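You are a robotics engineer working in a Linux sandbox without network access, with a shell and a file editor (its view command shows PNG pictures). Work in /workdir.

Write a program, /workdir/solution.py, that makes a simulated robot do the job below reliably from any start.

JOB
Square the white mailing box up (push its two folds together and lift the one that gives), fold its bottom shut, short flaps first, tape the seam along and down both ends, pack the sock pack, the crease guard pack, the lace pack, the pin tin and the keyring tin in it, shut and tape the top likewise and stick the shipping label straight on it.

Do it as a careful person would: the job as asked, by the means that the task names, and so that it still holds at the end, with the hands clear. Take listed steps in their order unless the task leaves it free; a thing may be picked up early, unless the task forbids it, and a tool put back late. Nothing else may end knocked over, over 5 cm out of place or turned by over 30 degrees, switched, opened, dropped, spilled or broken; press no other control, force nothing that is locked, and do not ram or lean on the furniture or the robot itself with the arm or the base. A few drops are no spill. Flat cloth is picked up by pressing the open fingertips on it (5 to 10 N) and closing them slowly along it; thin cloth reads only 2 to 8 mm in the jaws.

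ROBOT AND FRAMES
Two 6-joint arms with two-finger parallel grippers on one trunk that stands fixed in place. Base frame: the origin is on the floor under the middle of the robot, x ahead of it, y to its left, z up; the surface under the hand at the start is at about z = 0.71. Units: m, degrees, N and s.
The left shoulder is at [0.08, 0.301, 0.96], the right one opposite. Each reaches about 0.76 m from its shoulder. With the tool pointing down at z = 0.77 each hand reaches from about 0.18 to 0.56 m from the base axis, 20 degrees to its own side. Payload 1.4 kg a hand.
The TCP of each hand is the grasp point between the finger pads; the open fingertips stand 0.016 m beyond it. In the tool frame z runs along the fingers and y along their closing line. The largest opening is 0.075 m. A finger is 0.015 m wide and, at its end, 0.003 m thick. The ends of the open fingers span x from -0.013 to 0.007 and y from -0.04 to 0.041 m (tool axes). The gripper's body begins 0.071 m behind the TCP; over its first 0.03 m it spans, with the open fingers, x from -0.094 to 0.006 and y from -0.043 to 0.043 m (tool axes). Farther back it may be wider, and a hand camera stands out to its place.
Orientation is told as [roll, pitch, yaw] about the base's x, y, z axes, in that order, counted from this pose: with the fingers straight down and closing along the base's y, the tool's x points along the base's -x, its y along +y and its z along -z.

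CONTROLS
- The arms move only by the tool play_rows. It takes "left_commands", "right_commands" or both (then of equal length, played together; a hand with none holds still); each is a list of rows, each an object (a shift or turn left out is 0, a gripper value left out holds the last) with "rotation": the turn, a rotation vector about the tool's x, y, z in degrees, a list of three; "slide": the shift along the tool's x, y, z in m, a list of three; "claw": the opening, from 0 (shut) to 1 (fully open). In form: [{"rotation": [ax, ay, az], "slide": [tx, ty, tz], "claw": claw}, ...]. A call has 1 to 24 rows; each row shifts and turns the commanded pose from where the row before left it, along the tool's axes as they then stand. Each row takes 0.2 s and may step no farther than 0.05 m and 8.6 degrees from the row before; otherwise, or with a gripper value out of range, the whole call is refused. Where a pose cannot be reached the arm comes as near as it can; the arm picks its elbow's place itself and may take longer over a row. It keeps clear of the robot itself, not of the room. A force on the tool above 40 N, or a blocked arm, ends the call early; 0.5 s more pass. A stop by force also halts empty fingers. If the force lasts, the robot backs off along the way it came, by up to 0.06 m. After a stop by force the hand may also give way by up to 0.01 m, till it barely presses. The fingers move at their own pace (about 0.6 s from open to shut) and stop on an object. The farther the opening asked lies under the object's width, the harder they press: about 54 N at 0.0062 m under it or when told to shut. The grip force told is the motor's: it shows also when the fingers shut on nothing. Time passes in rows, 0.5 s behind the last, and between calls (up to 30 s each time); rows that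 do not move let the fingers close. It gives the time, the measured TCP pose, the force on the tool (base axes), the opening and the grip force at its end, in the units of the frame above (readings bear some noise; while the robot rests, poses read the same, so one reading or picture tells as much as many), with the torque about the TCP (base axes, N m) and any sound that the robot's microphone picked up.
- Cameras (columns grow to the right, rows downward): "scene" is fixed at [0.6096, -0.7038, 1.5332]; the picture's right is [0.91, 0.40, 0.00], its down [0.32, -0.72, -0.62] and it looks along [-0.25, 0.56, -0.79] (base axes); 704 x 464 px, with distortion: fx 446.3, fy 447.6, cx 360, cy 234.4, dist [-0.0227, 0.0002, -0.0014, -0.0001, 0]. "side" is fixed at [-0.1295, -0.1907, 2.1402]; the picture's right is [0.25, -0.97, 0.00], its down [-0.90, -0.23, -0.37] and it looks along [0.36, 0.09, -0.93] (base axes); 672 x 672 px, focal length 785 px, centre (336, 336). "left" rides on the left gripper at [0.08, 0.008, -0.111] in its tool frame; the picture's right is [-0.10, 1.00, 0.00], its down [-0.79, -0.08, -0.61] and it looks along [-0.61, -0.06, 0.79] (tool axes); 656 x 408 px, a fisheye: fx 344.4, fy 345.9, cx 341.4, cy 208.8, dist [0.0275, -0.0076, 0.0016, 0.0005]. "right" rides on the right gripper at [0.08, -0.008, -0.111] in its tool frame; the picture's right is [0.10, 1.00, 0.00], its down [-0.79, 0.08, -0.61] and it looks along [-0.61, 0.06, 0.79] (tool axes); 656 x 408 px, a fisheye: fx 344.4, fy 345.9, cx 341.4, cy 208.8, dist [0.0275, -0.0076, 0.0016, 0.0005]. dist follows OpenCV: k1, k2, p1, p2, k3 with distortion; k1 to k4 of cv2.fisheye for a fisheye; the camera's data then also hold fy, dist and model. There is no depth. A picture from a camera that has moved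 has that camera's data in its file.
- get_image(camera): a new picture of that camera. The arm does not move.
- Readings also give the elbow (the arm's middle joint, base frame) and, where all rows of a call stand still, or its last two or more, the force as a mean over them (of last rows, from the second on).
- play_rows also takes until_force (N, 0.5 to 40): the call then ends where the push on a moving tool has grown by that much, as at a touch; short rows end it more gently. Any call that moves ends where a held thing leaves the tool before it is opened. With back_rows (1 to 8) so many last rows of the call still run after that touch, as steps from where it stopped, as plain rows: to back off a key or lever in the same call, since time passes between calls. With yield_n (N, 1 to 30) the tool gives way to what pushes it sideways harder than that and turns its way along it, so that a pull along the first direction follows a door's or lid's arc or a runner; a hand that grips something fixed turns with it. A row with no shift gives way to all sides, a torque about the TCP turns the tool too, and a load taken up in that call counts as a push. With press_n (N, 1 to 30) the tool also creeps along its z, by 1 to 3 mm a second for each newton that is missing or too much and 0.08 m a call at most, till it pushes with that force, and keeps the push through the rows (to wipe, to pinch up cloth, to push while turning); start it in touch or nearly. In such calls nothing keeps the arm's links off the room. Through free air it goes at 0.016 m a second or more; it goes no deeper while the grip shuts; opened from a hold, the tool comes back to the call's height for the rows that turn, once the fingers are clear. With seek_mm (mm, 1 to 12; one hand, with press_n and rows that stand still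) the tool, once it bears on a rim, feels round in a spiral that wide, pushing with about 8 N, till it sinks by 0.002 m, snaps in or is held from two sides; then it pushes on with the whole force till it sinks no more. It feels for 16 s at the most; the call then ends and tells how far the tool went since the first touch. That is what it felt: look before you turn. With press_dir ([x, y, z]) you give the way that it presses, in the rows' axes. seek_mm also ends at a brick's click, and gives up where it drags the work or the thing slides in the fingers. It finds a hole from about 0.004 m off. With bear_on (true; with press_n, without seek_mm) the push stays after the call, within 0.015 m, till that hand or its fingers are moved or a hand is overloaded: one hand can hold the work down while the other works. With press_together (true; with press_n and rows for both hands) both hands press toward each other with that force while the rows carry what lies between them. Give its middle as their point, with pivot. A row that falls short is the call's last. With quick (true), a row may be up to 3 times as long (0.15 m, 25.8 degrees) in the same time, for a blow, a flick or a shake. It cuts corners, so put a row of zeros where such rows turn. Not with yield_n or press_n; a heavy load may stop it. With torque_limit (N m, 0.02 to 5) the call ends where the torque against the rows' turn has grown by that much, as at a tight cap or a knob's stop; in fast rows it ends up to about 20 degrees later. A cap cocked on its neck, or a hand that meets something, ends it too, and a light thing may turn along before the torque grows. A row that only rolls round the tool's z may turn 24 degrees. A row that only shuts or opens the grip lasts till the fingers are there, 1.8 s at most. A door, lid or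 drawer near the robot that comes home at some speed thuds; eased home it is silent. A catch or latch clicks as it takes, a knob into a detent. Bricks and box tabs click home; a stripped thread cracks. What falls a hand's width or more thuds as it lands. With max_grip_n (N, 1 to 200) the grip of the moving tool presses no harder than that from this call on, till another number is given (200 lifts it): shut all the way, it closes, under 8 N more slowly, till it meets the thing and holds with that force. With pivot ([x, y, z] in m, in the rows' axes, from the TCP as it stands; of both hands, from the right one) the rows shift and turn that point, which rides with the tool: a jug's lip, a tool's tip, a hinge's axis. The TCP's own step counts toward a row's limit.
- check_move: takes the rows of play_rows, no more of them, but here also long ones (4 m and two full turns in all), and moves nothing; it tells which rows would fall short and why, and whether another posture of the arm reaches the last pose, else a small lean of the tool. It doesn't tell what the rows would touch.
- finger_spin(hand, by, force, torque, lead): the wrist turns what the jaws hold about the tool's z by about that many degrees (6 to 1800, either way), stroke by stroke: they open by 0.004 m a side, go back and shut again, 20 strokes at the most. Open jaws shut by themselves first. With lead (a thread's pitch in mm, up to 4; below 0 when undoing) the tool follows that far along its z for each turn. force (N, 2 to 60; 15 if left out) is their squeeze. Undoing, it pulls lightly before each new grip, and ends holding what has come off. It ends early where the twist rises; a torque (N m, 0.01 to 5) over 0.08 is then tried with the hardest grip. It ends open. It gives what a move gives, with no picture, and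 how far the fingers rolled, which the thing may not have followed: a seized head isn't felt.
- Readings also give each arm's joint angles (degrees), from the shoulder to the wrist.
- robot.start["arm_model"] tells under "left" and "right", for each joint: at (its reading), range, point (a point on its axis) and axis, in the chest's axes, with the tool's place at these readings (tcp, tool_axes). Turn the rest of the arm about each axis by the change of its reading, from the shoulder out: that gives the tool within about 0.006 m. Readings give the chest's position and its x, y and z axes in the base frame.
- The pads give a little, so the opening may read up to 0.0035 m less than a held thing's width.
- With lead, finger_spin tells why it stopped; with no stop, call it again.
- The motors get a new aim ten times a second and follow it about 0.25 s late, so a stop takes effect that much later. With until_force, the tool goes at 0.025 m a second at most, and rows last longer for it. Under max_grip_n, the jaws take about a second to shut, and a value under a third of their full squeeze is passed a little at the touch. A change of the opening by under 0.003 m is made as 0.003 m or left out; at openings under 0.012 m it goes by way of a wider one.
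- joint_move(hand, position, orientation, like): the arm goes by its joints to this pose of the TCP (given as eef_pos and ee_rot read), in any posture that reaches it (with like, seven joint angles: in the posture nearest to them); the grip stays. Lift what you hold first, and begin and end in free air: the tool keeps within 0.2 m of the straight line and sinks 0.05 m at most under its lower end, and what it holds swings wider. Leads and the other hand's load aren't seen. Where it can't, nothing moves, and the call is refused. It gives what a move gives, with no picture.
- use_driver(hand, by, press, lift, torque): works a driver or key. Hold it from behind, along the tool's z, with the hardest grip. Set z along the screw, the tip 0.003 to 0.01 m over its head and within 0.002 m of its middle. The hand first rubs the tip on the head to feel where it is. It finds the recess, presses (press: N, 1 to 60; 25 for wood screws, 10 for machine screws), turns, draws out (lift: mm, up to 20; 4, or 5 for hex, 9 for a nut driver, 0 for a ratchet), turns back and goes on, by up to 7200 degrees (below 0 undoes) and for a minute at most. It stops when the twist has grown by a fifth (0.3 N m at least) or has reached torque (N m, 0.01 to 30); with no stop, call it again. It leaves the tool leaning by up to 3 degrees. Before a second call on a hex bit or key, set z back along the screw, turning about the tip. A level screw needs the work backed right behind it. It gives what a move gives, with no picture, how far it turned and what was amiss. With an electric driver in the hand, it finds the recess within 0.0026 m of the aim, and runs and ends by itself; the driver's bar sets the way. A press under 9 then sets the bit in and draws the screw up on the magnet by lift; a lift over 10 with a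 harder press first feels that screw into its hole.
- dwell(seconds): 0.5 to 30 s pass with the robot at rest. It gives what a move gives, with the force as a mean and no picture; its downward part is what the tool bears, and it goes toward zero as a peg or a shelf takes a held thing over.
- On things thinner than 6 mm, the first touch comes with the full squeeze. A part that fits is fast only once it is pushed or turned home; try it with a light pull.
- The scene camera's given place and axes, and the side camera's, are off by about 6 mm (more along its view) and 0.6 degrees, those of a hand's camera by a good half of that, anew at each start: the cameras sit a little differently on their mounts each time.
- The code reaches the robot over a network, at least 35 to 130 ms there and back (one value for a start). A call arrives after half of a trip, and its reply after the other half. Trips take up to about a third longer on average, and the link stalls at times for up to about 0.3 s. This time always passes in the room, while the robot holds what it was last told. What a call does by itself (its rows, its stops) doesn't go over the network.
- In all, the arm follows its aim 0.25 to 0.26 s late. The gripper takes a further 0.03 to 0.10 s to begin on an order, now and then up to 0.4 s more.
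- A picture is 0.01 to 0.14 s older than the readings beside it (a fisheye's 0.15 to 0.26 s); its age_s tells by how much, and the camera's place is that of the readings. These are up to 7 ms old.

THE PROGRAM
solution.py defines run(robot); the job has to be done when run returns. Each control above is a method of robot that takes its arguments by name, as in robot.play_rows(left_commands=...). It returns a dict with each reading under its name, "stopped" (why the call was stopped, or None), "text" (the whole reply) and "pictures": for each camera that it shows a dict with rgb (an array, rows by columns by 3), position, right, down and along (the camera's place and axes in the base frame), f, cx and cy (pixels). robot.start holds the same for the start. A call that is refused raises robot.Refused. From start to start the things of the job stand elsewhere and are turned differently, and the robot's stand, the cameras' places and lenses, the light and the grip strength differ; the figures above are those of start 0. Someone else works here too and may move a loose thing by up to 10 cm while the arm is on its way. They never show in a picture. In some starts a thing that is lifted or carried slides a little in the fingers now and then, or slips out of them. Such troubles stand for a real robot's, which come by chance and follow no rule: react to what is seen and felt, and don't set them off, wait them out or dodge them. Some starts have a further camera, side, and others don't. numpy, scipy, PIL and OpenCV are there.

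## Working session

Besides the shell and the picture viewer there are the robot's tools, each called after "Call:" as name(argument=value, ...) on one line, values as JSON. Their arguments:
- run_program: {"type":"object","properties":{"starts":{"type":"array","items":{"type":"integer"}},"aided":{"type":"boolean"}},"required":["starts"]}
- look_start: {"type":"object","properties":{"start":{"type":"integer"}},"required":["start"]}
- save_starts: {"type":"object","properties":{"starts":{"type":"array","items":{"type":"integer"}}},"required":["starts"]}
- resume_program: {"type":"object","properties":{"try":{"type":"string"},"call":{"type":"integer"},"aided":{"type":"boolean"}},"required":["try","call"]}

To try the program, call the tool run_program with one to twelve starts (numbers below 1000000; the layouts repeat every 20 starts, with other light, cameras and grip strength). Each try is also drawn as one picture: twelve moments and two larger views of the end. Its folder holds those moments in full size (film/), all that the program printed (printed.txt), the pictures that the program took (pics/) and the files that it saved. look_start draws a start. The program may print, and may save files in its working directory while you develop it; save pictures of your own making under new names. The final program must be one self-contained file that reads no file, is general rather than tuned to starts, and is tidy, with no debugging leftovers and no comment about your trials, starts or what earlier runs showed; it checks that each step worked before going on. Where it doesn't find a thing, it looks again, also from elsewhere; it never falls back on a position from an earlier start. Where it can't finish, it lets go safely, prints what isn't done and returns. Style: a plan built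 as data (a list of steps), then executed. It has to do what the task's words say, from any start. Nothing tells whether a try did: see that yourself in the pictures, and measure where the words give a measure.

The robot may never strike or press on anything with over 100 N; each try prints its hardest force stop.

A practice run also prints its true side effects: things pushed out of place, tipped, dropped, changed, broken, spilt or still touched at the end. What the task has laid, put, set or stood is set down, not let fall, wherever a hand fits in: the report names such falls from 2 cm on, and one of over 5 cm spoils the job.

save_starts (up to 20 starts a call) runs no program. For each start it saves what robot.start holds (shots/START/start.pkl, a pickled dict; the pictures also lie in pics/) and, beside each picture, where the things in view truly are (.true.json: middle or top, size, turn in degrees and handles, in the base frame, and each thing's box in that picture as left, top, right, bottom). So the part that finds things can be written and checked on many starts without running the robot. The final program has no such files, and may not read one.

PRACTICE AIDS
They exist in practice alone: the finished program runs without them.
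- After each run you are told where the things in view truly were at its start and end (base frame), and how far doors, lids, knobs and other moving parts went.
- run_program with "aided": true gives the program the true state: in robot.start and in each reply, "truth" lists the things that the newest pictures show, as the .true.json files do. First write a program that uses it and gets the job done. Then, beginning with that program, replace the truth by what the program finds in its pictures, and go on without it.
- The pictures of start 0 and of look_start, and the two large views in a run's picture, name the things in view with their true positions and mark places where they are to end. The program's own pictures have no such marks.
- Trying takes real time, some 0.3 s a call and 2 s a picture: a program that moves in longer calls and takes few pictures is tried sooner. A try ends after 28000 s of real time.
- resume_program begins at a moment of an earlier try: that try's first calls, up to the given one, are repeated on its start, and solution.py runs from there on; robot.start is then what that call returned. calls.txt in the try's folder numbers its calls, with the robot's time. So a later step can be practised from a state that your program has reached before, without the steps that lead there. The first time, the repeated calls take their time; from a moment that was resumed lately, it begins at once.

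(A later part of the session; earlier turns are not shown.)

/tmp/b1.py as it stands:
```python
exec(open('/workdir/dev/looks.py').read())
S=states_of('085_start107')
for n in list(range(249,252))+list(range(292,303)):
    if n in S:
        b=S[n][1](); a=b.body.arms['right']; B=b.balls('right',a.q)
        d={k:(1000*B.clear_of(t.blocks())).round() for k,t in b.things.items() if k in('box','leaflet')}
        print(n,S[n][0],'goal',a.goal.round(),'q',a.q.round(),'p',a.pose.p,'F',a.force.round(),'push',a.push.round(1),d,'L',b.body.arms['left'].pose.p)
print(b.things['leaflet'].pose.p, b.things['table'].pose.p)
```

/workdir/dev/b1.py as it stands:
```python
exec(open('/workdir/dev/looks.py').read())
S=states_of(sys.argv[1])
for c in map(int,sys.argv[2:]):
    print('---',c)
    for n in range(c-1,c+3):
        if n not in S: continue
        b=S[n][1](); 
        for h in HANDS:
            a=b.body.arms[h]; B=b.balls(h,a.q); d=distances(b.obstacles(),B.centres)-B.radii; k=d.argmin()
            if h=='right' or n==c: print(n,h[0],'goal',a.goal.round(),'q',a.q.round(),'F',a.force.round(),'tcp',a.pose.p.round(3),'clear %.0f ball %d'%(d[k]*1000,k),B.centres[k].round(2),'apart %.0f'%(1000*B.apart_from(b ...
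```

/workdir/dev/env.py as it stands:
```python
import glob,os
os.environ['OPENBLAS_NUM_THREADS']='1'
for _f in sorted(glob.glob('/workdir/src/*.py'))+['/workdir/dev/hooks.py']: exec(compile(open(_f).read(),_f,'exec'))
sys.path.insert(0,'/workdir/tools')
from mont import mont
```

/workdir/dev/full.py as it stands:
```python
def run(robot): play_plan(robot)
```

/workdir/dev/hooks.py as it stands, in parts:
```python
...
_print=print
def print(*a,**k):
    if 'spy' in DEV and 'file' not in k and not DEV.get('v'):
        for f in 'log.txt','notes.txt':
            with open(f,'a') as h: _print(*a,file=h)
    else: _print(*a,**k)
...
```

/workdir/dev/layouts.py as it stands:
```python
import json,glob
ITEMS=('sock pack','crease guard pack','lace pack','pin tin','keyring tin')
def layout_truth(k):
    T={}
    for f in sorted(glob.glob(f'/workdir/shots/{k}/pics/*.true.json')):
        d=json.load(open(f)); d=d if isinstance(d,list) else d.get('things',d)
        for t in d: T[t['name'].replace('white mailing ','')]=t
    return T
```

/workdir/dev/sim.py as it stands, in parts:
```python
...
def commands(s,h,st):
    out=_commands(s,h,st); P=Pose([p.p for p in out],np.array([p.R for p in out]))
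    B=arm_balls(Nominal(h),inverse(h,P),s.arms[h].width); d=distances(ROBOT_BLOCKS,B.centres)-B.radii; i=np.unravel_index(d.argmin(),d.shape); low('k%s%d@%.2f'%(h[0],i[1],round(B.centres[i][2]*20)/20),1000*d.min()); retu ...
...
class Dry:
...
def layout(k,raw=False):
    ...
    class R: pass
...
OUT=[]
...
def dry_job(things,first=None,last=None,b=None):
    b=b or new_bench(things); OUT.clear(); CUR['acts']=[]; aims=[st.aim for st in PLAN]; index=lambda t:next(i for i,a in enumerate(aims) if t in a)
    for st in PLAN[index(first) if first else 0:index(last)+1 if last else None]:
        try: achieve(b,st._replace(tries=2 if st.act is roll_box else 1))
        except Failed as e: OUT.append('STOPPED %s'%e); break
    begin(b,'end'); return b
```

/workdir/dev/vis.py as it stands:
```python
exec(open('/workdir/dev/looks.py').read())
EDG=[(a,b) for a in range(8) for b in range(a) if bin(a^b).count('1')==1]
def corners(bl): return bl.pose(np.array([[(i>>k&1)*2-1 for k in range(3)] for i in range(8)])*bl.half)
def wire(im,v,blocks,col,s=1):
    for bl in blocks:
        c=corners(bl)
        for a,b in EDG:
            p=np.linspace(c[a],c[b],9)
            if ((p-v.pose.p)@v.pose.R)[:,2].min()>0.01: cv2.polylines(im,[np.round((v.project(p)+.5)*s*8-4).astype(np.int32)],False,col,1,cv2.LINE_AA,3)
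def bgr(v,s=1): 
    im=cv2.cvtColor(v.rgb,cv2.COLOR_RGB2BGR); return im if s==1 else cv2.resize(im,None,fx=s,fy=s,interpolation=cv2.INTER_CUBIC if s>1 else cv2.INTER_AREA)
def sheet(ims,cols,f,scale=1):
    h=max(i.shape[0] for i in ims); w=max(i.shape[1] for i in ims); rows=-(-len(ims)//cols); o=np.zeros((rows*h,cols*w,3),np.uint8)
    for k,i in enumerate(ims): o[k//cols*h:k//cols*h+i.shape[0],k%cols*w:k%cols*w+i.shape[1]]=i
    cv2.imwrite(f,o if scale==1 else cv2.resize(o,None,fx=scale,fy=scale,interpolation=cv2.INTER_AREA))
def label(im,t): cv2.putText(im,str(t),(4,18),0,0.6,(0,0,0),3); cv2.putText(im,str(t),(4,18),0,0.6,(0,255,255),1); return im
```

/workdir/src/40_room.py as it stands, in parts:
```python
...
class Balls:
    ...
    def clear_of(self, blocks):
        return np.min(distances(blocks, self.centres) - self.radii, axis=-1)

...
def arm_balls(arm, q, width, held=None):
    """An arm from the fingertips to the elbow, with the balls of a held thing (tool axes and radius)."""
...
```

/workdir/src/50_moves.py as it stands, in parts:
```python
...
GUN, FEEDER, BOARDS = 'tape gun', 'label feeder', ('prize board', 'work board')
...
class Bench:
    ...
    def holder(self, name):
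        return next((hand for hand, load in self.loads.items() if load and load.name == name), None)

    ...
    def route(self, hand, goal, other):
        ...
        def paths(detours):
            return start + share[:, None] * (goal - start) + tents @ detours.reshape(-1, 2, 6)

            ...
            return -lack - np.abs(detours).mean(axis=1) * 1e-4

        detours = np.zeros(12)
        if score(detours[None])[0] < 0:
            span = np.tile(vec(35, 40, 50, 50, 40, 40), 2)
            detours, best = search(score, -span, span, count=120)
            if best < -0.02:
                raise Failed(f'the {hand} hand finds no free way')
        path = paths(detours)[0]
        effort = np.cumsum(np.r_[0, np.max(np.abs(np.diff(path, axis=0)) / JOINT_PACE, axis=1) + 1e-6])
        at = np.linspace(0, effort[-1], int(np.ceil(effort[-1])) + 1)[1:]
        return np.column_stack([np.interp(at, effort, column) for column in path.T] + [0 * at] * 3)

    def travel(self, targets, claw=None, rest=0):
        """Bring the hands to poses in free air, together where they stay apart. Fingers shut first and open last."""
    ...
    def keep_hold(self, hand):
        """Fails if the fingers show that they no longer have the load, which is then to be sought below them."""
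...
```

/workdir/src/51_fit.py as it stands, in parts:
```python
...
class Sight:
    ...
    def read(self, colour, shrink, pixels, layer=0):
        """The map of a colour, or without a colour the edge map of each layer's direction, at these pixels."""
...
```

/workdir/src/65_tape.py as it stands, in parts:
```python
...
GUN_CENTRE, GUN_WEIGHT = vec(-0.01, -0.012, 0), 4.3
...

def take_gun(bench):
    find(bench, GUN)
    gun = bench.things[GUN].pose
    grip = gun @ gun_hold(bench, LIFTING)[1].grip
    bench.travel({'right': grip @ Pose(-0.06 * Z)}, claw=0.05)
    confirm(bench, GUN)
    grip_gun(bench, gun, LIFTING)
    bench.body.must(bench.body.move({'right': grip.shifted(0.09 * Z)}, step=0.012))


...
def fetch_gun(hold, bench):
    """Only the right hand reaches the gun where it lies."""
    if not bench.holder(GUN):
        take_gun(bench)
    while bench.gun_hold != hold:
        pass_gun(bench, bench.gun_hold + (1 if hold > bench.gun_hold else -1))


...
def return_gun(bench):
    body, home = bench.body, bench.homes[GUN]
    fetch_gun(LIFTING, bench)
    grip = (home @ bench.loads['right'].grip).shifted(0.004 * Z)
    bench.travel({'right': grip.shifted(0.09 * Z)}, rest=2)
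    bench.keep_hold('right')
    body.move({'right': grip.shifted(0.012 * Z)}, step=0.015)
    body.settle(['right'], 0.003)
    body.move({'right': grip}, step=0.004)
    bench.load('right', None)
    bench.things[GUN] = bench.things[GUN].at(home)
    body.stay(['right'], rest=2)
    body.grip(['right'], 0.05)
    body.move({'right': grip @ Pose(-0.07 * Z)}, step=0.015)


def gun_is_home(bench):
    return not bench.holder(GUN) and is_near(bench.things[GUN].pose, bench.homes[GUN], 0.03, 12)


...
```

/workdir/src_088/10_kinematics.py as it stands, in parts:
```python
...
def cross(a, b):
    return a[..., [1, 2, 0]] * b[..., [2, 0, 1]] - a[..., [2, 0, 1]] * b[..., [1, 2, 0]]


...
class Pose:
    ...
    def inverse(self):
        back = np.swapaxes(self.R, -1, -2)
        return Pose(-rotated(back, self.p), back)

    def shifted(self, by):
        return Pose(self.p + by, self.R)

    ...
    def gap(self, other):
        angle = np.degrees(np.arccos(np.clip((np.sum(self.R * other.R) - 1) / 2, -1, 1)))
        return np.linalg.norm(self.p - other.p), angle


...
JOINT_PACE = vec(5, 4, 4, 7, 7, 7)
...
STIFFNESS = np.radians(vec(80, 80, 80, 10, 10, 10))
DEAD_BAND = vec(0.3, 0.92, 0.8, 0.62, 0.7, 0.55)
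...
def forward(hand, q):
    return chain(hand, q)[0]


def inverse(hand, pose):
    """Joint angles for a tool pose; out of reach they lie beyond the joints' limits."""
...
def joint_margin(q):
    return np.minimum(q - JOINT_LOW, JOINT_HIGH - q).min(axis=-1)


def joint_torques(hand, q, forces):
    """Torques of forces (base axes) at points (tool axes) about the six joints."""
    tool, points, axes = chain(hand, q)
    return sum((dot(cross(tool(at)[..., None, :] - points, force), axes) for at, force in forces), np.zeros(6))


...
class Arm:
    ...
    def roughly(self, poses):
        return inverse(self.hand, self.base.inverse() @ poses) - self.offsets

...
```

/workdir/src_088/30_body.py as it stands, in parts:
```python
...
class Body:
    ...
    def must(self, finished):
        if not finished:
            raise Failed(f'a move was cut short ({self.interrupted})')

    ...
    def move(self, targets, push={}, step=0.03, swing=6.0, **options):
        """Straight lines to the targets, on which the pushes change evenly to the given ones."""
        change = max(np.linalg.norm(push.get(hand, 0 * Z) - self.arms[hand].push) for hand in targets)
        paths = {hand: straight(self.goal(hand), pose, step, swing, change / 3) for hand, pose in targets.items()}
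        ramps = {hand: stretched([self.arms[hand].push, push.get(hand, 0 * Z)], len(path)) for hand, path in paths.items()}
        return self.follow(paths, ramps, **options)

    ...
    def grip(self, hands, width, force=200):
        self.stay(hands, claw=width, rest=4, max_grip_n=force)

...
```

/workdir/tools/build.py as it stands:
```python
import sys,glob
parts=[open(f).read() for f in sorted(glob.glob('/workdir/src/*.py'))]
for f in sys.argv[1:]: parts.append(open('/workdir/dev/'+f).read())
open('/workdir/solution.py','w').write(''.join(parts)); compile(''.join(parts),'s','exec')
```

```bash
cd /workdir; sed -n 210,222p runs/088_start167/notes.txt | cut -c1-200; python3 dev/b1.py 088_start167 334 | cut -c1-220; cat dev/sim.py | head -70
```

```text
328 locate 79 31 24
328 find #21 box 0.396 -0.046 0.850 yaw 85.4 cor 87 top [ 0. -0. -1.] 90,90,90,90 0,0,0,0 q 0.32 w 254 err -6 1 3 0.6 cor -0 fl -1,-4,-0,-0
    find #21 box 0.396 -0.046 0.850 yaw 85.4 cor 87 top [ 0. -0. -1.] 90,90,90,90 0,0,0,0 q 0.32 w 254 err -6 1 3 0.6 cor -0 fl -1,-4,-0,-0
328 tape ??????99999999999999999999951000000000000000000000000000000000
    tape ??????99999999999999999999951000000000000000000000000000000000
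== MARK take_the_tape_gun_in_the_right_hand#0 call 328 time 604.5 cpu 91
329 meet [  0.469  -0.059   1.177 -96.846   9.091  89.752] 0.771
333 viewpoint right [ -0.11  -0.21   0.   180.   -22.12 -18.46] 2.95
  !! 334 620.7 play_rows {'stopped in row 20 (right hand)': 'the arm was blocked; the commanded pose is now the measured one'} stopped in row 20 (right hand): the arm was blocked; the commanded pose i
take the tape gun in the right hand: a move was cut short (stopped in row 20 (right hand): the arm was blocked; the commanded pose is now the measured one)
== MARK take_the_tape_gun_in_the_right_hand#1 call 339 time 626.3 cpu 92
340 meet [  0.494   0.077   1.122 -71.064   8.958  89.709] 0.8138
345 viewpoint right [  -0.03   -0.1    -0.   -180.    -19.98  -15.84] 2.924
--- 334
333 r goal [-33.  -3. 104.  71.  86. -50.] q [-33.  -3. 103.  71.  86. -50.] F [ 2. -2.  1.] tcp [ 0.27  -0.449  0.992] clear 64 ball 33 [ 0.29 -0.44  1.24] apart 237 None
334 l goal [ 2.  8. 96. -2. 32. 71.] q [ 2.  8. 97. -4. 32. 72.] F [ 0.  0. -7.] tcp [0.489 0.127 1.176] clear 64 ball 45 [0.37 0.29 1.22] apart 73 tape gun
334 r goal [ 12. -26.  97.  22.  47. -95.] q [-33.  -3. 103.  71.  86. -50.] F [2. 0. 2.] tcp [ 0.268 -0.45   0.991] clear 64 ball 33 [ 0.29 -0.44  1.24] apart 237 None
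335 r goal [ 12. -26.  97.  22.  47. -95.] q [ 11. -26.  98.  23.  46. -95.] F [ 1. -0. -0.] tcp [ 0.392 -0.153  1.29 ] clear 64 ball 33 [ 0.19 -0.28  1.33] apart 74 None
336 r goal [ 12. -26.  98.  23.  46. -95.] q [ 12. -26.  98.  23.  46. -95.] F [ 0.  1. -1.] tcp [ 0.391 -0.152  1.291] clear 64 ball 33 [ 0.19 -0.28  1.33] apart 74 None
# offline perfect robot on any layout
exec(open('/workdir/dev/env.py').read()); exec(open('/workdir/dev/layouts.py').read())
class Nominal:
    offsets=np.zeros(6); base=Pose()
    def __init__(s,h): s.hand=h
W={}; CUR={}
def low(k,v): W[k]=min(W.get(k,999),float(np.min(v)))
LIM={'j':4,'k':9,'r':5,'a':5}
def report():
    s=' '.join('%s %.0f'%kv for kv in sorted(W.items()) if kv[1]<LIM[kv[0][0]]); W.clear(); return s
_play=Body.play; _commands=Body.commands
def play(s,goals,claw=None,**kw):
    b=CUR['b']; count=max(len(x) for x in goals.values()); B={}; aim=DEV.get('aim','')
    if claw is not None:
        for h in goals: s.arms[h].width=s.robot.w[h]=s.robot.stop(h,claw[h] if isinstance(claw,dict) else claw)
    for h,a in s.arms.items():
        q=stretched([a.state,*goals.get(h,[a.state])],count)[:,:6]; B[h]=b.balls(h,q)
        if h in goals:
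            skip=['box','table']+[n for n in b.things if n in aim or (n==FEEDER and 'label' in aim)]
            own=arm_balls(a,q,a.width); low('j'+h[0],joint_margin(q))
            for n,t in b.things.items():
                if n not in skip and not b.holder(n) and not (n in GOODS and 'stick' in aim): low('r'+h[0]+':'+n.split()[0],1000*(B[h] if 'pack' not in aim and 'gun' not in aim else own).without_tips().clear_of(t.blocks()))
    if 1:
        ap=1000*B['left'].apart_from(B['right']); low('apart',ap)
        if ap.min()<-5 and 'gun' not in aim: OUT.append('   apart %.0f in '%ap.min()+'>'.join(f.name for f in traceback.extract_stack()[-6:-1]))
    return _play(s,goals,claw,**kw)
def commands(s,h,st):
    out=_commands(s,h,st); P=Pose([p.p for p in out],np.array([p.R for p in out]))
    B=arm_balls(Nominal(h),inverse(h,P),s.arms[h].width); d=distances(ROBOT_BLOCKS,B.centres)-B.radii; i=np.unravel_index(d.argmin(),d.shape); low('k%s%d@%.2f'%(h[0],i[1],round(B.centres[i][2]*20)/20),1000*d.min()); return out
Body.play=play; Body.commands=commands
class Dry:
    Refused=KeyError
    def __init__(s,bench): s.b=bench; s.t=0; s.w={h:0.075 for h in HANDS}; s.n=0; bench.body.robot=s
    def stop(s,h,w):
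        aim=DEV.get('aim',''); l=s.b.loads[h]
        if l: return max(w,l.width-.001)
        if 'gun' in aim: return max(w,.05 if h=='left' and CUR.get('hold')==BY_THE_ROLL else .022)
        for n,g in GOODS.items():
            if n in aim: return max(w,g.size[1]-.001)
        return w
    def reply(s):
        r={'stopped':None,'heard':'rip snap'}; s.n+=1
        for h,a in s.b.body.arms.items():
            P=forward(h,a.goal); e=Rotation.from_matrix(P.R@np.diag([-1.,1,-1])).as_euler('xyz',degrees=True)
            r.update({h+'_eef_pos':P.p,h+'_ee_rot':e,h+'_joint angles':np.insert(a.goal,2,0),h+'_width':s.w[h],h+'_ft_force':-a.push,h+'_ft_torque':0*Z})
        return r
    def play_rows(s,**kw): s.t+=0.6+0.2*max(len(kw.get(h+'_commands',[])) for h in HANDS); return s.reply()
    def dwell(s,seconds): s.t+=seconds; return s.reply()
_gg=grip_gun
def grip_gun(b,gun,hold): CUR['hold']=hold; _gg(b,gun,hold)
_tg=[0]
def tip_gap(body): _tg[0]-=0.003; return _tg[0]
def glance(*a): return []
def layout(k,raw=False):
    T=layout_truth(k); L=T['shipping label']; lab=Pose(L['centre'],rz(L['yaw']+90))
    a=np.array([(.445,.37,0),(.35,.375,0),(.26,.38,0),(.405,.25,0),(.29,.255,0)])-(.35,.325,0); have=[i for i,n in enumerate(ITEMS) if n in T]
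    bb=np.array([T[ITEMS[i]]['centre'] for i in have])*(1,1,0); a=a[have]; a0,b0=a-a.mean(0),bb-bb.mean(0)
    yaw=angle_of((a0*b0).sum(),cross(a0,b0)[:,2].sum()); board=Pose(bb.mean(0)-rz(yaw)@a.mean(0)+.713*Z,rz(yaw))
    sh=np.round(((lab.p[:2]-(.37,-.512))+(board.p[:2]-(.35,.325)))/2/.05)*.05
    mk=lambda P,yaw,size=None:dict(centre=P,yaw=yaw,size=size); y=L['yaw']
    T.update({'prize board':mk(board.p,yaw-90,(.25,.3,.006)),'tan work board':mk(lab((-.005,.072,-.078)),y,(.29,.35,.006)),'red tape gun':mk(lab((-.007,.147,-.046)),y+90),
              'mailing box leaflet':mk(vec(.603+sh[0],.03+sh[1],.843),-90)})
    T.update(EXTRA.get(k,{}))
    return T if raw else {n:true_thing(n,T) for n in ALL()}
EXTRA=pload('/workdir/dev/extra.pkl') if os.path.exists('/workdir/dev/extra.pkl') else {}
def survey(body): return []
def take_stock(sights): return dict(CUR['things'])
def fit(sights,thing,*a,**k): return thing
def judge(sights,thing,blocks,doubt=1): return Finding(thing,100.,100.)
def locate(sights,guesses,*a): return Finding(guesses[0],100.,100.)
```

```bash
cd /workdir; sed -n 70,120p dev/sim.py; cat > dev/t40.py <<'EOF'
exec(open('/workdir/dev/sim.py').read())
def gaps(bench,gun,loads):
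    o=[]
    for hand,load in loads.items():
        arm=bench.body.arms[hand]; q=arm.roughly(gun@load.grip); c=load.grip.inverse()(GUN_CENTRE); d=joint_torques(hand,q,[(c,-GUN_WEIGHT*Z)])/STIFFNESS
        g=forward(hand,q).gap(forward(hand,q-d)); g2=forward(hand,q).gap(forward(hand,q-d-DEAD_BAND*np.sign(d)))
        o.append('%s %.0f/%.1f (%.0f/%.1f) tw %.0f'%(hand[0],g[0]*1000,g[1],g2[0]*1000,g2[1],1000*abs(cross(c,(gun@load.grip).R[2])[1])))
    return ' '.join(o)
_mp=meeting_place
def meeting_place(bench,loads):
    g=_mp(bench,loads); _print(bench.gun_hold,g.p.round(2),'%.2f'%LASTM[0],gaps(bench,g,loads),flush=True); return g
LASTM=[0]; _note=note
def note(*a,**k):
    if a[0]=='meet': LASTM[0]=a[2]
    _note(*a,**k)
for k in map(int,sys.argv[1:]):
    dry_job(layout(k),last='whole bottom'); print(k,' || '.join(o.strip()[:110] for o in OUT if o.startswith(('NO','STOP')) or 'apart' in o),flush=True)
EOF
```

```text
def locate(sights,guesses,*a): return Finding(guesses[0],100.,100.)
def read_box(s,f,bl): return Finding(f.thing.folded(SHORT_SIDES+LONG_SIDES,90.) if 'seam' in DEV['aim'] else f.thing,100.,100.)
def tape_along(*a): return -np.ones(len(SEAM))
def shares(*a): return [0.4]
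def glance(*a): return []
_viewpoint=viewpoint
def viewpoint(b,hand,points,az,el,others):
    try: P=_viewpoint(b,hand,points,az,el,others)
    except Failed: OUT.append('NO VIEW %s %s'%(DEV['aim'],hand)); raise
    c=P@b.body.arms[hand].mount; L=b.body.lenses[hand]; d=c.p-(points.min(0)+points.max(0))/2; bl=b.obstacles()
    CUR.setdefault('views',[]).append((DEV['aim'],hand,az,el,heading(d),angle_of(np.hypot(*d[:2]),d[2]),np.linalg.norm(d),sample(L.free,L.pixels(c.inverse()(points))).mean(),b.box.pose.inverse()(c.p))); return P
def new_bench(things):
    start=pickle.load(open('/workdir/shots/0/start.pkl','rb'))
    class R: pass
    r=R(); r.start=start; body=Body(r)
    for h,a in body.arms.items():
        a.mount=a.reading.inverse()@View(h,start['pictures'][h]).pose; a.goal=a.solve(placed(h,*REST))[:6]; a.q=a.goal; a.aim=forward(h,a.goal)
    b=CUR['b']=Bench(body); Dry(b); DEV.update(aim=''); CUR['things']=things; W.clear(); return b
OUT=[]
def begin(b,aim):
    r=report()
    if r: OUT.append('%s: %s'%(DEV['aim'],r))
    DEV['aim']=aim; CUR['acts']=CUR.get('acts',[])+[aim]
def note(*a,look=0,cams=0,verbose=0):
    if a[0] in('clamp','posture','packing','meet') and a[-1]<CUR.get('lim',0.1) or CUR.get('talk'): OUT.append('   %s| '%DEV['aim']+' '.join(map(fmt,a)))
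def dry_job(things,first=None,last=None,b=None):
    b=b or new_bench(things); OUT.clear(); CUR['acts']=[]; aims=[st.aim for st in PLAN]; index=lambda t:next(i for i,a in enumerate(aims) if t in a)
    for st in PLAN[index(first) if first else 0:index(last)+1 if last else None]:
        try: achieve(b,st._replace(tries=2 if st.act is roll_box else 1))
        except Failed as e: OUT.append('STOPPED %s'%e); break
    begin(b,'end'); return b
```

```bash
cd /workdir; time python3 dev/t40.py 7 12 2>&1 | tail -16
```

```text
1 [0.45 0.07 1.16] 0.76 r 47/7.4 (65/9.6) tw 0 l 27/4.5 (40/6.5) tw 0
0 [0.53 0.03 1.09] 0.81 l 25/3.4 (39/5.3) tw 1 r 46/6.9 (65/9.1) tw 0
1 [0.32 0.03 1.08] 0.76 r 40/8.0 (55/10.6) tw 2 l 28/6.4 (40/8.9) tw 30
2 [0.41 0.15 0.96] 0.58 l 24/5.8 (34/7.9) tw 49 r 46/8.5 (62/11.0) tw 13
3 [0.41 0.15 0.96] 0.56 r 46/8.5 (62/11.0) tw 13 l 24/5.8 (34/7.9) tw 49
2 [0.3  0.04 1.  ] 0.78 l 23/5.1 (35/7.4) tw 0 r 19/5.4 (29/8.2) tw 48
7 take the tape gun in the left hand: apart -15 jr 3 || take the tape gun in the right hand: apart -8 || put the tape gun back: apart -7 jr -1
1 [0.52 0.11 1.08] 0.80 r 52/8.1 (72/10.5) tw 0 l 25/3.9 (37/5.8) tw 0
0 [0.54 0.15 1.1 ] 0.79 l 26/3.9 (39/5.8) tw 0 r 56/8.5 (76/10.8) tw 0
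1 [0.4  0.04 1.13] 0.67 r 37/7.6 (52/10.3) tw 22 l 32/7.0 (45/9.4) tw 32
2 [0.4  0.15 0.99] 0.39 l 23/5.5 (35/7.8) tw 42 r 47/8.3 (63/10.6) tw 3
3 [0.37 0.15 1.01] 0.36 r 48/8.9 (64/11.3) tw 0 l 23/5.7 (34/7.4) tw 46
2 [ 0.37 -0.18  1.06] 0.71 l 40/7.7 (56/10.2) tw 29 r 18/4.9 (29/7.6) tw 31
12 take the tape gun in the left hand: apart -15 kr30@0.85 5 || take the tape gun in the right hand: apart -9 || put the tape gun back: apart -9 kr30@0.90 8
real	2m38.163s
user	0m49.831s
sys	1m23.547s
```

```bash
cd /workdir; export MALLOC_TRIM_THRESHOLD_=500000000 MALLOC_MMAP_THRESHOLD_=500000000; python3 - <<'EOF'
import sys; sys.path.insert(0,'/workdir/tools'); from sub import sub
sub('65','''            droop = np.linalg.norm(joint_torques(hand, q, [(centre, -GUN_WEIGHT * Z)]) / STIFFNESS, axis=-1)
            margins += [joint_margin(q) / 20, arm_balls(arm, q, 0.05).clear_of(blocks) / 0.05, (9 - droop) / 3]
''','''            droop = joint_torques(hand, q, [(centre, -GUN_WEIGHT * Z)]) / STIFFNESS
            lag = np.linalg.norm(forward(hand, q - droop - DEAD_BAND * np.sign(droop)).p - forward(hand, q).p, axis=-1)
            margins += [joint_margin(q) / 20, arm_balls(arm, q, 0.05).clear_of(blocks) / 0.05, (9 - np.linalg.norm(droop, axis=-1)) / 3, (0.072 - lag) / 0.02]
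''')
sub('65','''"""A pose of the gun, in free air, in which both hands can hold it with little load on their wrists and little twist in their jaws."""''',
'''"""A pose of the gun, in free air, in which it twists little in the jaws of both hands and does not make them lag far behind their commands."""''')
EOF
python3 tools/build.py hooks.py full.py; time python3 dev/t40.py 7 12 2>&1 | tail -16
```

```text
1 [ 0.42 -0.04  1.11] 0.77 r 35/5.9 (52/8.0) tw 0 l 29/4.8 (42/6.8) tw 0
0 [ 0.44 -0.07  1.19] 0.77 l 28/3.9 (42/5.8) tw 1 r 35/5.6 (52/7.6) tw 0
1 [0.32 0.12 1.01] 0.71 r 24/6.2 (37/9.0) tw 54 l 20/4.7 (31/6.9) tw 5
2 [0.37 0.15 0.95] 0.42 l 22/5.8 (32/7.8) tw 49 r 42/8.0 (58/10.5) tw 22
3 [0.3  0.15 0.95] 0.42 r 41/8.1 (57/10.5) tw 22 l 20/5.7 (29/7.7) tw 49
2 [0.31 0.03 1.01] 0.78 l 23/5.0 (35/7.3) tw 1 r 19/5.5 (29/8.2) tw 47
7 take the tape gun in the left hand: apart -12 jr 3 || take the tape gun in the right hand: apart -9 || put the tape gun back: apart -7 jr -1
1 [ 0.4  -0.06  1.11] 0.78 r 36/6.1 (52/8.2) tw 1 l 29/4.9 (42/6.9) tw 2
0 [ 0.44 -0.07  1.09] 0.80 l 25/3.4 (38/5.2) tw 1 r 32/5.4 (49/7.4) tw 1
1 [0.42 0.06 1.13] 0.67 r 37/7.5 (52/10.3) tw 23 l 32/7.1 (45/9.4) tw 32
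2 [0.47 0.15 0.94] 0.32 l 24/5.1 (38/7.0) tw 33 r 45/7.4 (61/9.6) tw 2
3 [0.5  0.14 0.97] 0.24 r 44/7.2 (61/9.3) tw 16 l 26/5.3 (40/7.4) tw 30
2 [0.43 0.02 1.13] 0.68 l 34/7.3 (47/9.9) tw 32 r 28/6.4 (42/9.2) tw 23
12 take the tape gun in the left hand: apart -12 kr30@0.85 5 || take the tape gun in the right hand: apart -9 || put the tape gun back: apart -6 kr30@0.90 8
real	1m36.506s
user	0m51.862s
sys	0m34.920s
```

```bash
cd /workdir; grep -h "find #[0-9]* tape gun" runs/088_*/log.txt | awk '{print $5,$6,$9}' | sort | uniq | head -30 | tr '\n' ';'; echo; python3 dev/b1.py 088_start172 277 502 | cut -c1-200; sed -n 268,284p runs/088_start172/notes.txt | cut -c1-170
```

```text
0.336 -0.280 -0.7;0.337 -0.283 -0.5;0.415 -0.472 -2.4;0.419 -0.474 -2.7;0.423 -0.477 -3.1;0.425 -0.478 -3.7;0.447 -0.253 -0.4;0.449 -0.256 -1.6;0.450 -0.257 -1.9;0.451 -0.255 -1.6;0.453 -0.257 -1.7;0.454 -0.256 -1.1;0.508 -0.324 -4.3;0.511 -0.327 -5.3;0.512 -0.324 -4.6;0.513 -0.399 -5.0;0.514 -0.324 -4.6;0.517 -0.404 -6.9;0.517 -0.405 -7.3;0.519 -0.404 -6.7;0.519 -0.405 -7.1;0.521 -0.406 -7.7;0.537 -0.458 1.3;0.539 -0.464 -1.0;0.541 -0.466 -1.5;0.548 -0.403 0.1;0.549 -0.416 -1.8;0.549 -0.417 -2.0;0.554 -0.405 0.0;0.555 -0.403 0.3;
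--- 277
276 r goal [ -2.  30. 135.  27.  90.  -6.] q [ -1.  29. 136.  29.  89.  -6.] F [ 0. -2. 11.] tcp [ 0.227 -0.305  0.755] clear 8 ball 13 [ 0.32 -0.26  0.79] apart 419 None
277 l goal [  9. -11. 118.  63.  75.  23.] q [  9. -10. 119.  63.  75.  23.] F [-1.  1.  2.] tcp [0.266 0.21  0.967] clear 58 ball 30 [0.17 0.22 1.07] apart 411 None
277 r goal [ -2.  12. 131.  49.  90.  -6.] q [ -1.  29. 136.  29.  90.  -6.] F [-1. -1. 13.] tcp [ 0.226 -0.305  0.755] clear 1 ball 40 [ 0.43 -0.33  0.74] apart 419 tape gun
278 r goal [ -2.  12. 131.  49.  90.  -6.] q [ -1.  18. 134.  40.  90.  -6.] F [ 5.  0. -1.] tcp [ 0.234 -0.306  0.805] clear -24 ball 37 [ 0.16 -0.3   0.8 ] apart 420 tape gun
279 r goal [ -1.  19. 134.  39.  90.  -6.] q [ -1.  19. 134.  39.  90.  -6.] F [ 1. -0. -2.] tcp [ 0.235 -0.306  0.799] clear -23 ball 37 [ 0.16 -0.3   0.8 ] apart 420 tape gun
--- 502
501 r goal [ -2.  29. 135.  28.  90.  -7.] q [ -2.  27. 136.  29.  90.  -7.] F [-2. -1. 14.] tcp [ 0.237 -0.31   0.76 ] clear -5 ball 3 [ 0.23 -0.3   0.75] apart 544 None
502 l goal [-31.   1. 101.  75.  86. -43.] q [-31.   1. 101.  75.  86. -44.] F [ 0. -1. -0.] tcp [0.272 0.454 0.992] clear 64 ball 33 [0.29 0.44 1.24] apart 547 None
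502 r goal [ -2.  29. 135.  28.  90.  -7.] q [ -2.  27. 135.  29.  90.  -7.] F [ 1. -1. 16.] tcp [ 0.237 -0.31   0.76 ] clear -5 ball 3 [ 0.23 -0.3   0.75] apart 544 None
503 r goal [ -2.  29. 135.  28.  90.  -7.] q [ -2.  28. 135.  30.  91.  -7.] F [ 0.  1. -0.] tcp [ 0.23  -0.31   0.758] clear 6 ball 3 [ 0.22 -0.29  0.75] apart 546 None
504 r goal [ -2.  28. 135.  30.  90.  -7.] q [ -2.  28. 135.  30.  90.  -7.] F [ 0. -0. -1.] tcp [ 0.23  -0.31   0.758] clear 0 ball 3 [ 0.22 -0.29  0.75] apart 545 None
== MARK put_the_tape_gun_back#0 call 457 time 831.5 cpu 102
458 meet [ 0.499  0.149  1.004 99.08  30.454 84.54 ] 0.308
461 viewpoint left [ -0.13  -0.16   0.   -24.56  18.   -14.64] 2.945
464 grip #31 right 3 q 0.34 w 147 moved 1 mm 1 deg | was -3 -0 -1 p 0.1 s -0.5 | left -3 -0 0 p 0.9 s -0.5
    grip #31 right 3 q 0.34 w 147 moved 1 mm 1 deg | was -3 -0 -1 p 0.1 s -0.5 | left -3 -0 0 p 0.9 s -0.5
472 gripped left 0.0497
476 meet [  0.441   0.082   1.13   18.372 -60.     61.952] 0.6807
480 viewpoint right [  -0.02   -0.17   -0.   -147.28    1.43  -25.  ] 2.935
484 grip #32 left 2 q 0.32 w 283 moved 5 mm 1 deg | was -5 -2 3 p -0.1 s 1.0 | left -1 0 3 p -0.1 s 1.8
    grip #32 left 2 q 0.32 w 283 moved 5 mm 1 deg | was -5 -2 3 p -0.1 s 1.0 | left -1 0 3 p -0.1 s 1.8
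492 gripped right 0.0219
  !! 502 934.6 play_rows {'stopped in row 1 (right hand)': 'the force on the tool passed its limit at 40 N (the readings are from after the stop); the commanded pose is n
505 viewpoint right [  0.13   0.51   0.   -30.8   10.29 -13.83] 2.955
508 locate 102
508 find #33 tape gun 0.337 -0.283 0.745 yaw -0.5 q 0.45 w 228 err -6 3 0 -0.5
    find #33 tape gun 0.337 -0.283 0.745 yaw -0.5 q 0.45 w 228 err -6 3 0 -0.5
== MARK tape_the_whole_bottom_seam#0 call 508 time 942.2 cpu 115
```

```bash
cd /workdir; python3 - <<'EOF'
import sys; sys.path.insert(0,'/workdir/tools'); from sub import sub
sub('65','''def take_gun(bench):
''','''def under_platform(gun):
    """How far forward the gun has to go before its handle is clear of the robot's platform."""
    return max(0.372 - gun.p[0], 0)


def take_gun(bench):
''')
sub('65','''    bench.body.must(bench.body.move({'right': grip.shifted(0.09 * Z)}, step=0.012))
''','''    for share, rise in (0.3, 0.01), (1, 0.018), (1, 0.09):
        bench.body.must(bench.body.move({'right': grip.shifted((share * under_platform(gun), 0, rise))}, step=0.012))
''')
sub('65','''    body, home = bench.body, bench.homes[GUN]
    fetch_gun(LIFTING, bench)
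    grip = (home @ bench.loads['right'].grip).shifted(0.004 * Z)
    bench.travel({'right': grip.shifted(0.09 * Z)}, rest=2)
    bench.keep_hold('right')
    body.move({'right': grip.shifted(0.012 * Z)}, step=0.015)
''','''    body, home = bench.body, bench.homes[GUN].shifted(min(under_platform(bench.homes[GUN]), 0.025) * X)
    fetch_gun(LIFTING, bench)
    grip = (home @ bench.loads['right'].grip).shifted(0.004 * Z)
    bench.travel({'right': grip.shifted((under_platform(home), 0, 0.09))}, rest=2)
    bench.keep_hold('right')
    body.move({'right': grip.shifted((under_platform(home), 0, 0.012))}, step=0.015)
''')
sub('65','bench.homes[GUN], 0.03, 12)','bench.homes[GUN], 0.038, 12)')
sub('50','''axis=0)) / JOINT_PACE, axis=1) + 1e-6])''','''axis=0)) / pace, axis=1) + 1e-6])''')
sub('50','''        path = paths(detours)[0]
''','''        path, pace = paths(detours)[0], JOINT_PACE * (0.7 if self.holder(GUN) == hand else 1)
''')
EOF
for r in 163 165 167 169 172 175 177 179; do echo "== $r"; grep -h "^[0-9]* tape \|MARK tape_the_[lr]\|ran off\|not cut" runs/088_start$r/notes.txt | sed 's/== MARK tape_the_//; s/_of_the//; s/ time.*//' | cut -c1-90 | awk '/tape [?0-9]/{print $3; next}{printf "%s\n", $0}' | paste -sd' ' | sed 's/ \(left\|right\)_half/\n\1/g' | cut -c1-170; done
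```

```text
== 163
left_half_bottom_seam#0 call 225 ??????99999999999999999999400000000000000000000000000000000000
right_bottom_seam#0 call 327 99999959999999????999999999999999999999999999????????????????? 999999699999999999999999999999999999999999999999???99948999999
left_top_seam#0 call 811 ??????89999999999999999999520000000000000000000000000000000000
right_top_seam#0 call 917 999999599999?9999999999999999999999999999999999999999999?????? 99999999999999999999999999999999999999999999999999999999999999
== 165
left_half_bottom_seam#0 call 220 ??????99999999999999999999600000000000000000000000000000000000
right_bottom_seam#0 call 318 9999999999999999999999999999999999999999?????????????????????? 99999999999999999999999999999999999999999999999999999989999999
left_top_seam#0 call 736 ??????99999999999999999999400000000000000000000000000000000000
right_top_seam#0 call 837 99999989999999999999999999999999999999999999999999999999?????? 99999959999999999999999999999999999999999999999999999999999999 ??????033333333333
== 167
left_half_bottom_seam#0 call 286 ??????99999999999999999999951000000000000000000000000000000000
right_bottom_seam#0 call 429 ???9994999999999999999999999999999999999?????????????????????? 99999999999999999999999999999999999999999999999999999959999999
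left_top_seam#0 call 976 ??????2???????????????????????????????????????????????00000000
left_top_seam#1 call 1019 ??????99999999999999999999500000000000000000000000000000000000
right_top_seam#0 call 1132 tape the right half of the top seam: the tape gun ran off the box 99999987999999999999999999999999999997400000000000058941??????
right_top_seam#1 call 1175 999999579????????????99999999999999996400000000000359640??????
right_top_seam#2 call 1192 89999958999999999??????999999999999995300000000000369420??????
right_top_seam#3 call 1210 99999967999999999999999999999999999996400000000000249740??????
== 169
left_half_bottom_seam#0 call 203 ??????99999999999999999999000000000000000000000000000000000000
right_bottom_seam#0 call 302 999999699999?9999999999999999999999999999999999999999655?????? 99999979999999999999999999999999999999999999999999999996999999
left_top_seam#0 call 737 ??????89999999999999999999930000000000000000000000000000000000
right_top_seam#0 call 839 99999959999999999999999999999999999999999999999999999977?????? 99999969999999999999999999999999999999999999999999999998776656
== 172
left_half_bottom_seam#0 call 304 ??????99999999999999999999400000000000000000000000000000000000
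right_bottom_seam#0 call 409 999999999999999999999999999999999999999??????????????????????? 99999999999999999999999999999999999999999999999999999999999999
== 175
left_half_bottom_seam#0 call 199 ??????99999999999999999999400000000000000000000000000000000000
right_bottom_seam#0 call 299 0000003999999999999999999999999999999999999999999999?????????? 000000999999999999999999999999999999999999999??999999979999999
left_bottom_seam#0 call 428 ??????1699999999999999999999999999999999999999?????????9999999 00000089999999999999999999999999999999999999999999999969999999
left_bottom_seam#0 call 506 ??????59999999999999999999999999999999999999999999999969999999 000000699999999999999999999999999999999999999999?9999959999999
== 177
left_half_bottom_seam#0 call 224 ??????999999999999999999992000000000000000000000??000000000000
right_bottom_seam#0 call 321 999999999999????99999999999999999999?????????????????????????? 99999999999999999999999999999999999999999999999999999999999999
left_top_seam#0 call 749 ??????99999999999999999999000000000000000000000000000000000000
right_top_seam#0 call 848 99999969999999999999999999999999999999999999999999999988?????? 99999999999999999999999999999999999999999999999999999996999999
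== 179
left_half_bottom_seam#0 call 201 ??????99999999999999999999910000000000000000000000000000000000
right_bottom_seam#0 call 299 9999??????????9999999999999999999999999999???????????????????? ??????19999999999999999999999999999999999999999999950000000099
right_bottom_seam#0 call 451 99999999999999999999999999999999999999999999995??????????????? 99999999999999999999999999999999999999999999999999500000000999
right_bottom_seam#0 call 568 99999999999999999999999999999999999999999999?????????????????? 99999999999999999999999999999999999999999999999999600000000999
```

```bash
cd /workdir; f(){ awk -v a=$2 -v z=$3 '$1>=a && $1<=z && ($2=="leg"||$2=="grip"||$2=="confirm"||$2=="find")' runs/088_start$1/notes.txt | sed 's/ cor [0-9]* top[^]]*\]//' | cut -c1-130; }; echo 179; f 179 285 335; echo 179b; f 179 451 485 | grep leg;  echo 175; f 175 196 232
```

```text
179
289 grip #19 left 2 q 0.09 w 206 moved 6 mm 5 deg | was 5 1 2 p 0.0 s -0.8 | left 9 6 2 p 0.0 s -6.0
305 grip #20 right 3 q 0.12 w 253 moved 12 mm 1 deg | was 8 -2 2 p -0.1 s -0.0 | left -4 -2 3 p -1.3 s -0.0
309 confirm #21 box here 2 51/205 around 1 52 belief err -3 3 0 0.1 cor -1 fl -0,-0,-0,-0
320 leg -55 22 43 0 0 [-54   0  23] [ 3  0 -1] None
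321 leg -55 12 43 0 0 [-54  -1  17] [ 3  0 -1] None
322 leg -55 12 44 0 -5 [-58   0  19] [ 3  0 -1] rip
323 leg -27 12 44 0 -5 [-35   8  18] [ 3  0 -1] rip
324 leg 1 12 44 0 -5 [-8  5 18] [ 3  0 -1] rip
325 leg 28 12 44 0 -5 [19  3 18] [ 3  0 -1] rip
326 leg 56 12 44 0 -5 [46  2 18] [ 3  0 -1] rip
327 leg 84 12 44 0 -5 [71  0 18] [ 3  0 -1] rip
328 leg 112 12 44 0 -5 [96  1 18] [ 2 -1 -1] rip
329 leg 112 12 45 0 0 [106  -8  17] [ 2 -1 -1] None
330 leg 124 20 47 0 0 [125  -9  18] [ 2  0 -1] None
331 leg 148 4 52 0 0 [150   0   1] [ 2  0 -1] None
332 leg 148 -14 57 0 0 [150   0 -18] [ 2  0 -1] None
333 leg 136 -16 57 0 0 [144  -7 -19] [ 3  0 -1] None
334 leg 136 -18 57 -5 0 [145   2 -28] [4 0 0] snap, rip
335 leg 136 -34 57 -5 0 [145  -2 -42] [4 0 0] rip
179b
175
204 grip #14 left 0 q 0.32 w 283 moved 17 mm 1 deg | was 17 -3 -6 p 1.7 s -0.8 | left 0 -3 -6 p 0.4 s -0.8
208 confirm #15 box here 1 39/197 around 2 35 belief err -3 1 2 0.2 cor 0 fl -3,-1,-3,-0
216 leg 25 22 43 0 0 [23  0 23] [ 1 -1 -1] None
217 leg 25 12 43 0 0 [24  1 12] [ 1 -1 -1] None
218 leg 25 12 44 0 -5 [25  0 12] [ 1 -1 -1] rip
219 leg 47 12 44 0 -5 [41  7 11] [ 1 -1 -1] rip
220 leg 68 12 44 0 -5 [59  6 11] [ 1 -1 -1] rip
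221 leg 90 12 44 0 -5 [82  2 12] [ 1 -1 -1] rip
222 leg 112 12 44 0 -5 [104  -1  12] [ 0  0 -1] rip
223 leg 112 12 45 0 0 [108  -1  10] [ 0  0 -1] None
224 leg 124 20 47 0 0 [125  -5  14] [ 0  0 -1] None
225 leg 148 4 52 0 0 [147  -1  -1] [ 0  0 -1] None
226 leg 148 -14 57 0 0 [149   0 -19] [ 1 -1 -1] None
227 leg 136 -16 57 0 0 [133   0 -16] [ 0 -1 -1] None
228 leg 136 -18 57 -5 0 [130   8 -19] [ 0  0 -1] None
229 leg 136 -34 57 -5 0 [130   1 -28] [ 0  0 -1] None
230 leg 136 -50 57 -5 0 [129  -1 -46] [ 0  0 -1] None
231 leg 136 -52 49 -4 0 [130 -15 -47] [ 0  0 -1] None
232 leg 136 -52 42 -4 0 [131 -10 -47] [ 0  0 -1] snap
```

```bash
cd /workdir; cat > dev/g1.py <<'EOF'
import sys,re,glob
for f in sorted(sum((glob.glob('/workdir/runs/%s*/notes.txt'%a) for a in sys.argv[1:]),[])):
    legs=[];out=[];grip=''
    def flush():
        if not legs: return
        top=[l for l in legs if l[4]==-5]; end=[l for l in legs if l[3]==-5]; cut=[l for l in legs if l[3]==-4]
        s=lambda l:('S' if 'snap' in l[8] else '')+('r' if 'rip' in l[8] else '-')
        print(f.split('/')[-2][-3:],'L' if legs[0][0]>0 else 'R','h%d'%top[1][7],'last%d'%top[-1][5],'lat',*['%d'%l[6] for l in top[1:]],''.join(map(s,top)),'| end',*['%d,%d,%d%s'%(l[5],l[6],l[7],s(l)) for l in end],'|',''.join(map(s,cut)),'|',grip,belief)
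        legs.clear()
    for l in open(f):
        w=l.replace('[',' ').replace(']',' ').split()
        if len(w)>2 and w[1]=='leg':
            legs.append([*map(int,w[2:10]),' '.join(w[13:])])
        elif len(w)>2 and w[1] in('grip','find','confirm') and w[0].isdigit():
            flush()
            if w[1]=='grip': grip=l.split('| left')[1].strip() if float(w[6])>.17 else 'NA'+l.split('| was')[1].split('|')[0]
            if w[1]=='confirm': belief='B'+' '.join(l.split('err')[1].split()[:4]) if 'err' in l else ''
    flush()
EOF
python3 dev/g1.py 088
```

```text
163 L h11 last106 lat 4 3 -1 0 rrrrr | end 135,4,-20r 135,2,-35r 135,-1,-51r | --S- | 1 2 -1 p 1.0 s 0.5 B-3 2 1 0.5
163 R h15 last108 lat 2 1 1 0 0 -1 rrrrrrr | end 140,-1,-13r 139,-1,-28r 140,0,-44r | -S- | NA 3 -2 3 p -0.3 s -0.3  B-2 0 1 -0.0
163 L h12 last107 lat 4 1 1 -2 rrrrr | end 136,4,-16r 136,1,-26- 136,1,-43r | --S- | 0 1 -2 p 0.6 s 0.6 B-3 1 2 0.1
163 R h11 last107 lat 7 3 1 0 1 -1 rrrrrrr | end 139,-1,-17r 139,-1,-32r 138,0,-48r | -Sr | -0 -2 -0 p -0.4 s -0.3 B-4 2 2 0.5
165 L h13 last106 lat 5 3 1 0 rrrrr | end 141,-4,-18r 141,0,-32r 140,0,-47r | -S- | -1 -3 -1 p 0.2 s -1.2 B1 -4 1 0.2
165 R h13 last103 lat 3 0 1 0 -1 0 -rrrrrr | end 135,-1,-16r 135,-2,-34r 135,0,-49r | -S- | 3 -2 -3 p -0.3 s -0.3 B-1 -5 1 0.1
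165 L h15 last98 lat 7 9 6 1 r-rrr | end 140,-9,-22r 139,1,-39r 139,1,-54Sr | -S- | 1 -1 1 p 0.3 s -0.3 B1 -3 -0 -0.0
165 R h16 last103 lat 4 4 1 2 2 1 rrrrrrr | end 140,2,-18r 140,-1,-33r 140,-2,-47r | -S- | 3 -2 -5 p -2.0 s -0.3 B2 -1 -0 -0.3
167 L h11 last100 lat 9 10 4 1 rr-rr | end 134,-1,-24r 133,-4,-39- 132,-2,-53r | -S- | -1 -5 -5 p 0.7 s -0.6 B-3 -0 3 0.3
167 R h11 last103 lat 8 6 -1 -1 0 0 rrrrrrr | end 135,6,-23r 135,-3,-33- 135,0,-50r | -rS- | 2 -2 2 p -1.8 s -0.1 B-5 1 3 0.2
167 L h14 last100 lat 6 9 5 2 r---- | end 137,0,-22r 137,-1,-34r 136,0,-49r | -S- | 1 -4 -3 p 0.3 s 0.0 B-5 -0 3 0.3
167 L h16 last101 lat 10 8 3 -1 r-rrr | end 137,1,-14r 137,-2,-24r 136,-1,-42r | -S- | 4 -4 -3 p -0.2 s -0.1 B-3 3 3 -0.3
167 R h11 last15 lat 9 8 6 rrrr | end 121,8,-4- 72,27,35S- |  | 1 -2 -0 p -1.0 s -0.1 B-6 -1 3 0.4
169 L h15 last105 lat 8 6 2 -1 r-rrr | end 138,5,-23r 138,-1,-37- 137,-1,-51- | -S- | -1 -2 -4 p 0.9 s 0.1 B-2 -2 1 0.1
169 R h15 last105 lat 1 2 1 1 1 0 rrrrrrr | end 139,1,-14r 138,-2,-28r 137,0,-44- | r-S- | NA 3 -2 -2 p 0.7 s -0.2  B-4 -3 1 0.1
169 L h11 last105 lat 9 5 1 -1 rrrrr | end 134,3,-21r 133,2,-34r 132,1,-50r | --S- | -1 -1 -2 p 0.5 s -0.1 B-3 -1 3 0.3
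169 R h10 last111 lat 1 2 1 -1 0 -1 rrrrrrr | end 139,0,-18r 138,-2,-32r 138,0,-49- | r-S- | NA -2 -1 2 p -0.6 s -0.3  B-4 2 3 0.3
172 L h15 last109 lat -1 2 2 1 rrrrr | end 143,-3,-18r 142,2,-35r 142,2,-51r | -S- | 2 1 2 p 0.7 s -0.3 B-1 2 0 -0.5
172 R h12 last97 lat 9 7 5 2 1 -1 rrrrrrr | end 134,2,-23r 135,-1,-34r 134,-1,-51- | rS- | -2 -3 -0 p -0.0 s 0.3 B-5 1 0 -0.2
175 L h11 last104 lat 7 6 2 -1 rrrrr | end 130,8,-19- 130,1,-28- 129,-1,-46- | -S- | 0 -3 -6 p 0.4 s -0.8 B-3 1 2 0.2
175 R h12 last103 lat 0 -1 0 0 0 0 rrrrrrr | end 137,0,-16r 137,-1,-34r 136,-1,-47r | --S- | 0 -3 3 p 0.7 s -0.5 B-4 1 2 0.3
177 L h13 last105 lat 2 3 2 1 rrrrr | end 140,-3,-24r 138,0,-39- 138,2,-54r | --S- | -0 0 0 p 1.0 s 0.4 B1 -1 -1 -0.0
177 R h12 last103 lat 7 6 2 0 1 -1 rrrrrrr | end 136,1,-18r 136,-1,-30r 136,-1,-48r | --S- | -3 -1 -0 p -0.8 s -0.3 B-0 -0 -1 0.1
177 L h14 last106 lat 1 0 0 0 rrrrr | end 139,-5,-19r 138,1,-34r 138,0,-49r | --S- | 3 -0 -0 p 0.7 s -0.2 B1 3 1 -0.2
177 R h12 last103 lat 8 3 2 0 2 1 rrrrrrr | end 138,-2,-20r 137,-2,-34r 137,-3,-50r | Sr | 0 -2 -3 p 0.4 s -1.0 B-1 1 1 0.4
179 L h12 last103 lat 7 4 0 0 rrrrr | end 137,-3,-21r 136,-2,-35r 136,1,-51r | --S- | 0 0 1 p 1.0 s 0.5 B1 1 0 -0.5
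179 R h18 last96 lat 8 5 3 2 0 1 rrrrrrr | end 145,2,-28Sr 145,-2,-42r 145,-1,-57- | -S- | NA 8 -2 2 p -0.1 s -0.0  B-3 3 0 0.1
```

```bash
cd /workdir; awk '$1>=1130 && $1<=1175' runs/088_start167/notes.txt | sed 's/ cor [0-9]* top[^]]*\]//' | cut -c1-150; cat dev/show.py | head -20
```

```text
1133 viewpoint left [  -0.08    0.16   -0.   -141.42    7.98  -19.49] 2.934
1137 grip #76 right 3 q 0.20 w 243 moved 20 mm 1 deg | was 21 -2 5 p -0.3 s -0.1 | left 1 -2 -0 p -1.0 s -0.1
1137 posture left [ -6. -12.  57.] 0.8111
1142 locate 39
1142 confirm #77 box here 5 44/189 around 5 39 belief err -6 -1 3 0.4 cor -0 fl -1,0,0,-0
1152 leg -55 22 43 0 0 [-54   6  23] [ 0 -2 -1] None
1153 leg -55 12 43 0 0 [-52   6   8] [ 0 -2 -1] None
1154 leg -55 12 44 0 -5 [-57   5  11] [ 0 -2 -1] rip
1155 leg -27 12 44 0 -5 [-34   9  11] [ 0 -2 -1] rip
1156 leg 1 12 44 0 -5 [-10   8  10] [ 0 -2 -1] rip
1157 leg 28 12 44 0 -5 [15  6 10] [ 0 -2 -1] rip
1158 leg 124 20 47 0 0 [121 -18  18] [ 0 -2 -1] rip, snap
1159 leg 148 4 52 0 0 [139  -3   7] [ 0 -2 -1] None
1160 leg 148 -14 57 0 0 [142  -5 -11] [ 0 -2 -1] None
1161 leg 136 -16 57 0 0 [132  -6  -6] [ 1 -1 -1] rip
1162 leg 136 -18 57 -5 0 [121   8  -4] [ 2 -2 -1] None
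1163 leg 136 -34 57 -5 0 [72 27 35] [ 2 -1 -1] snap
1172 viewpoint left [ -0.25   0.04   0.   -61.89  35.   -10.  ] 2.92
1175 locate 60 -20 23
1175 find #78 box 0.395 -0.041 0.765 yaw 85.5 90,90,90,90 90,90,90,90 q 0.24 w 254 err -4 -1 3 0.5 cor -0 fl -1,0,0,-0
1175 tape 99999987999999999999999999999999999997400000000000058941??????
exec(open('/workdir/dev/vis.py').read())
def dots(im,s,t,bl,col):
    e=t.edges().mean(1); e=e[s.shows(e,bl+t.blocks())]
    for p in s.view.project(e): cv2.circle(im,tuple(p.round().astype(int).tolist()),1,col,-1)
if __name__=='__main__':
    ims=[]
    for a in sys.argv[1:]:
        r,i=a.split(':'); L=read_looks(r if '_' in r else '087_start'+r)[int(i)]; b,S=sights_of(L); n=L['name']
        for s in S:
            im=bgr(s.view); dots(im,s,L['true'],b.obstacles(n),(0,255,0)); dots(im,s,L['things'][n],b.obstacles(n),(255,0,255)); ims.append(label(im,a))
    sheet(ims,3,'/tmp/a.png',0.72)
```

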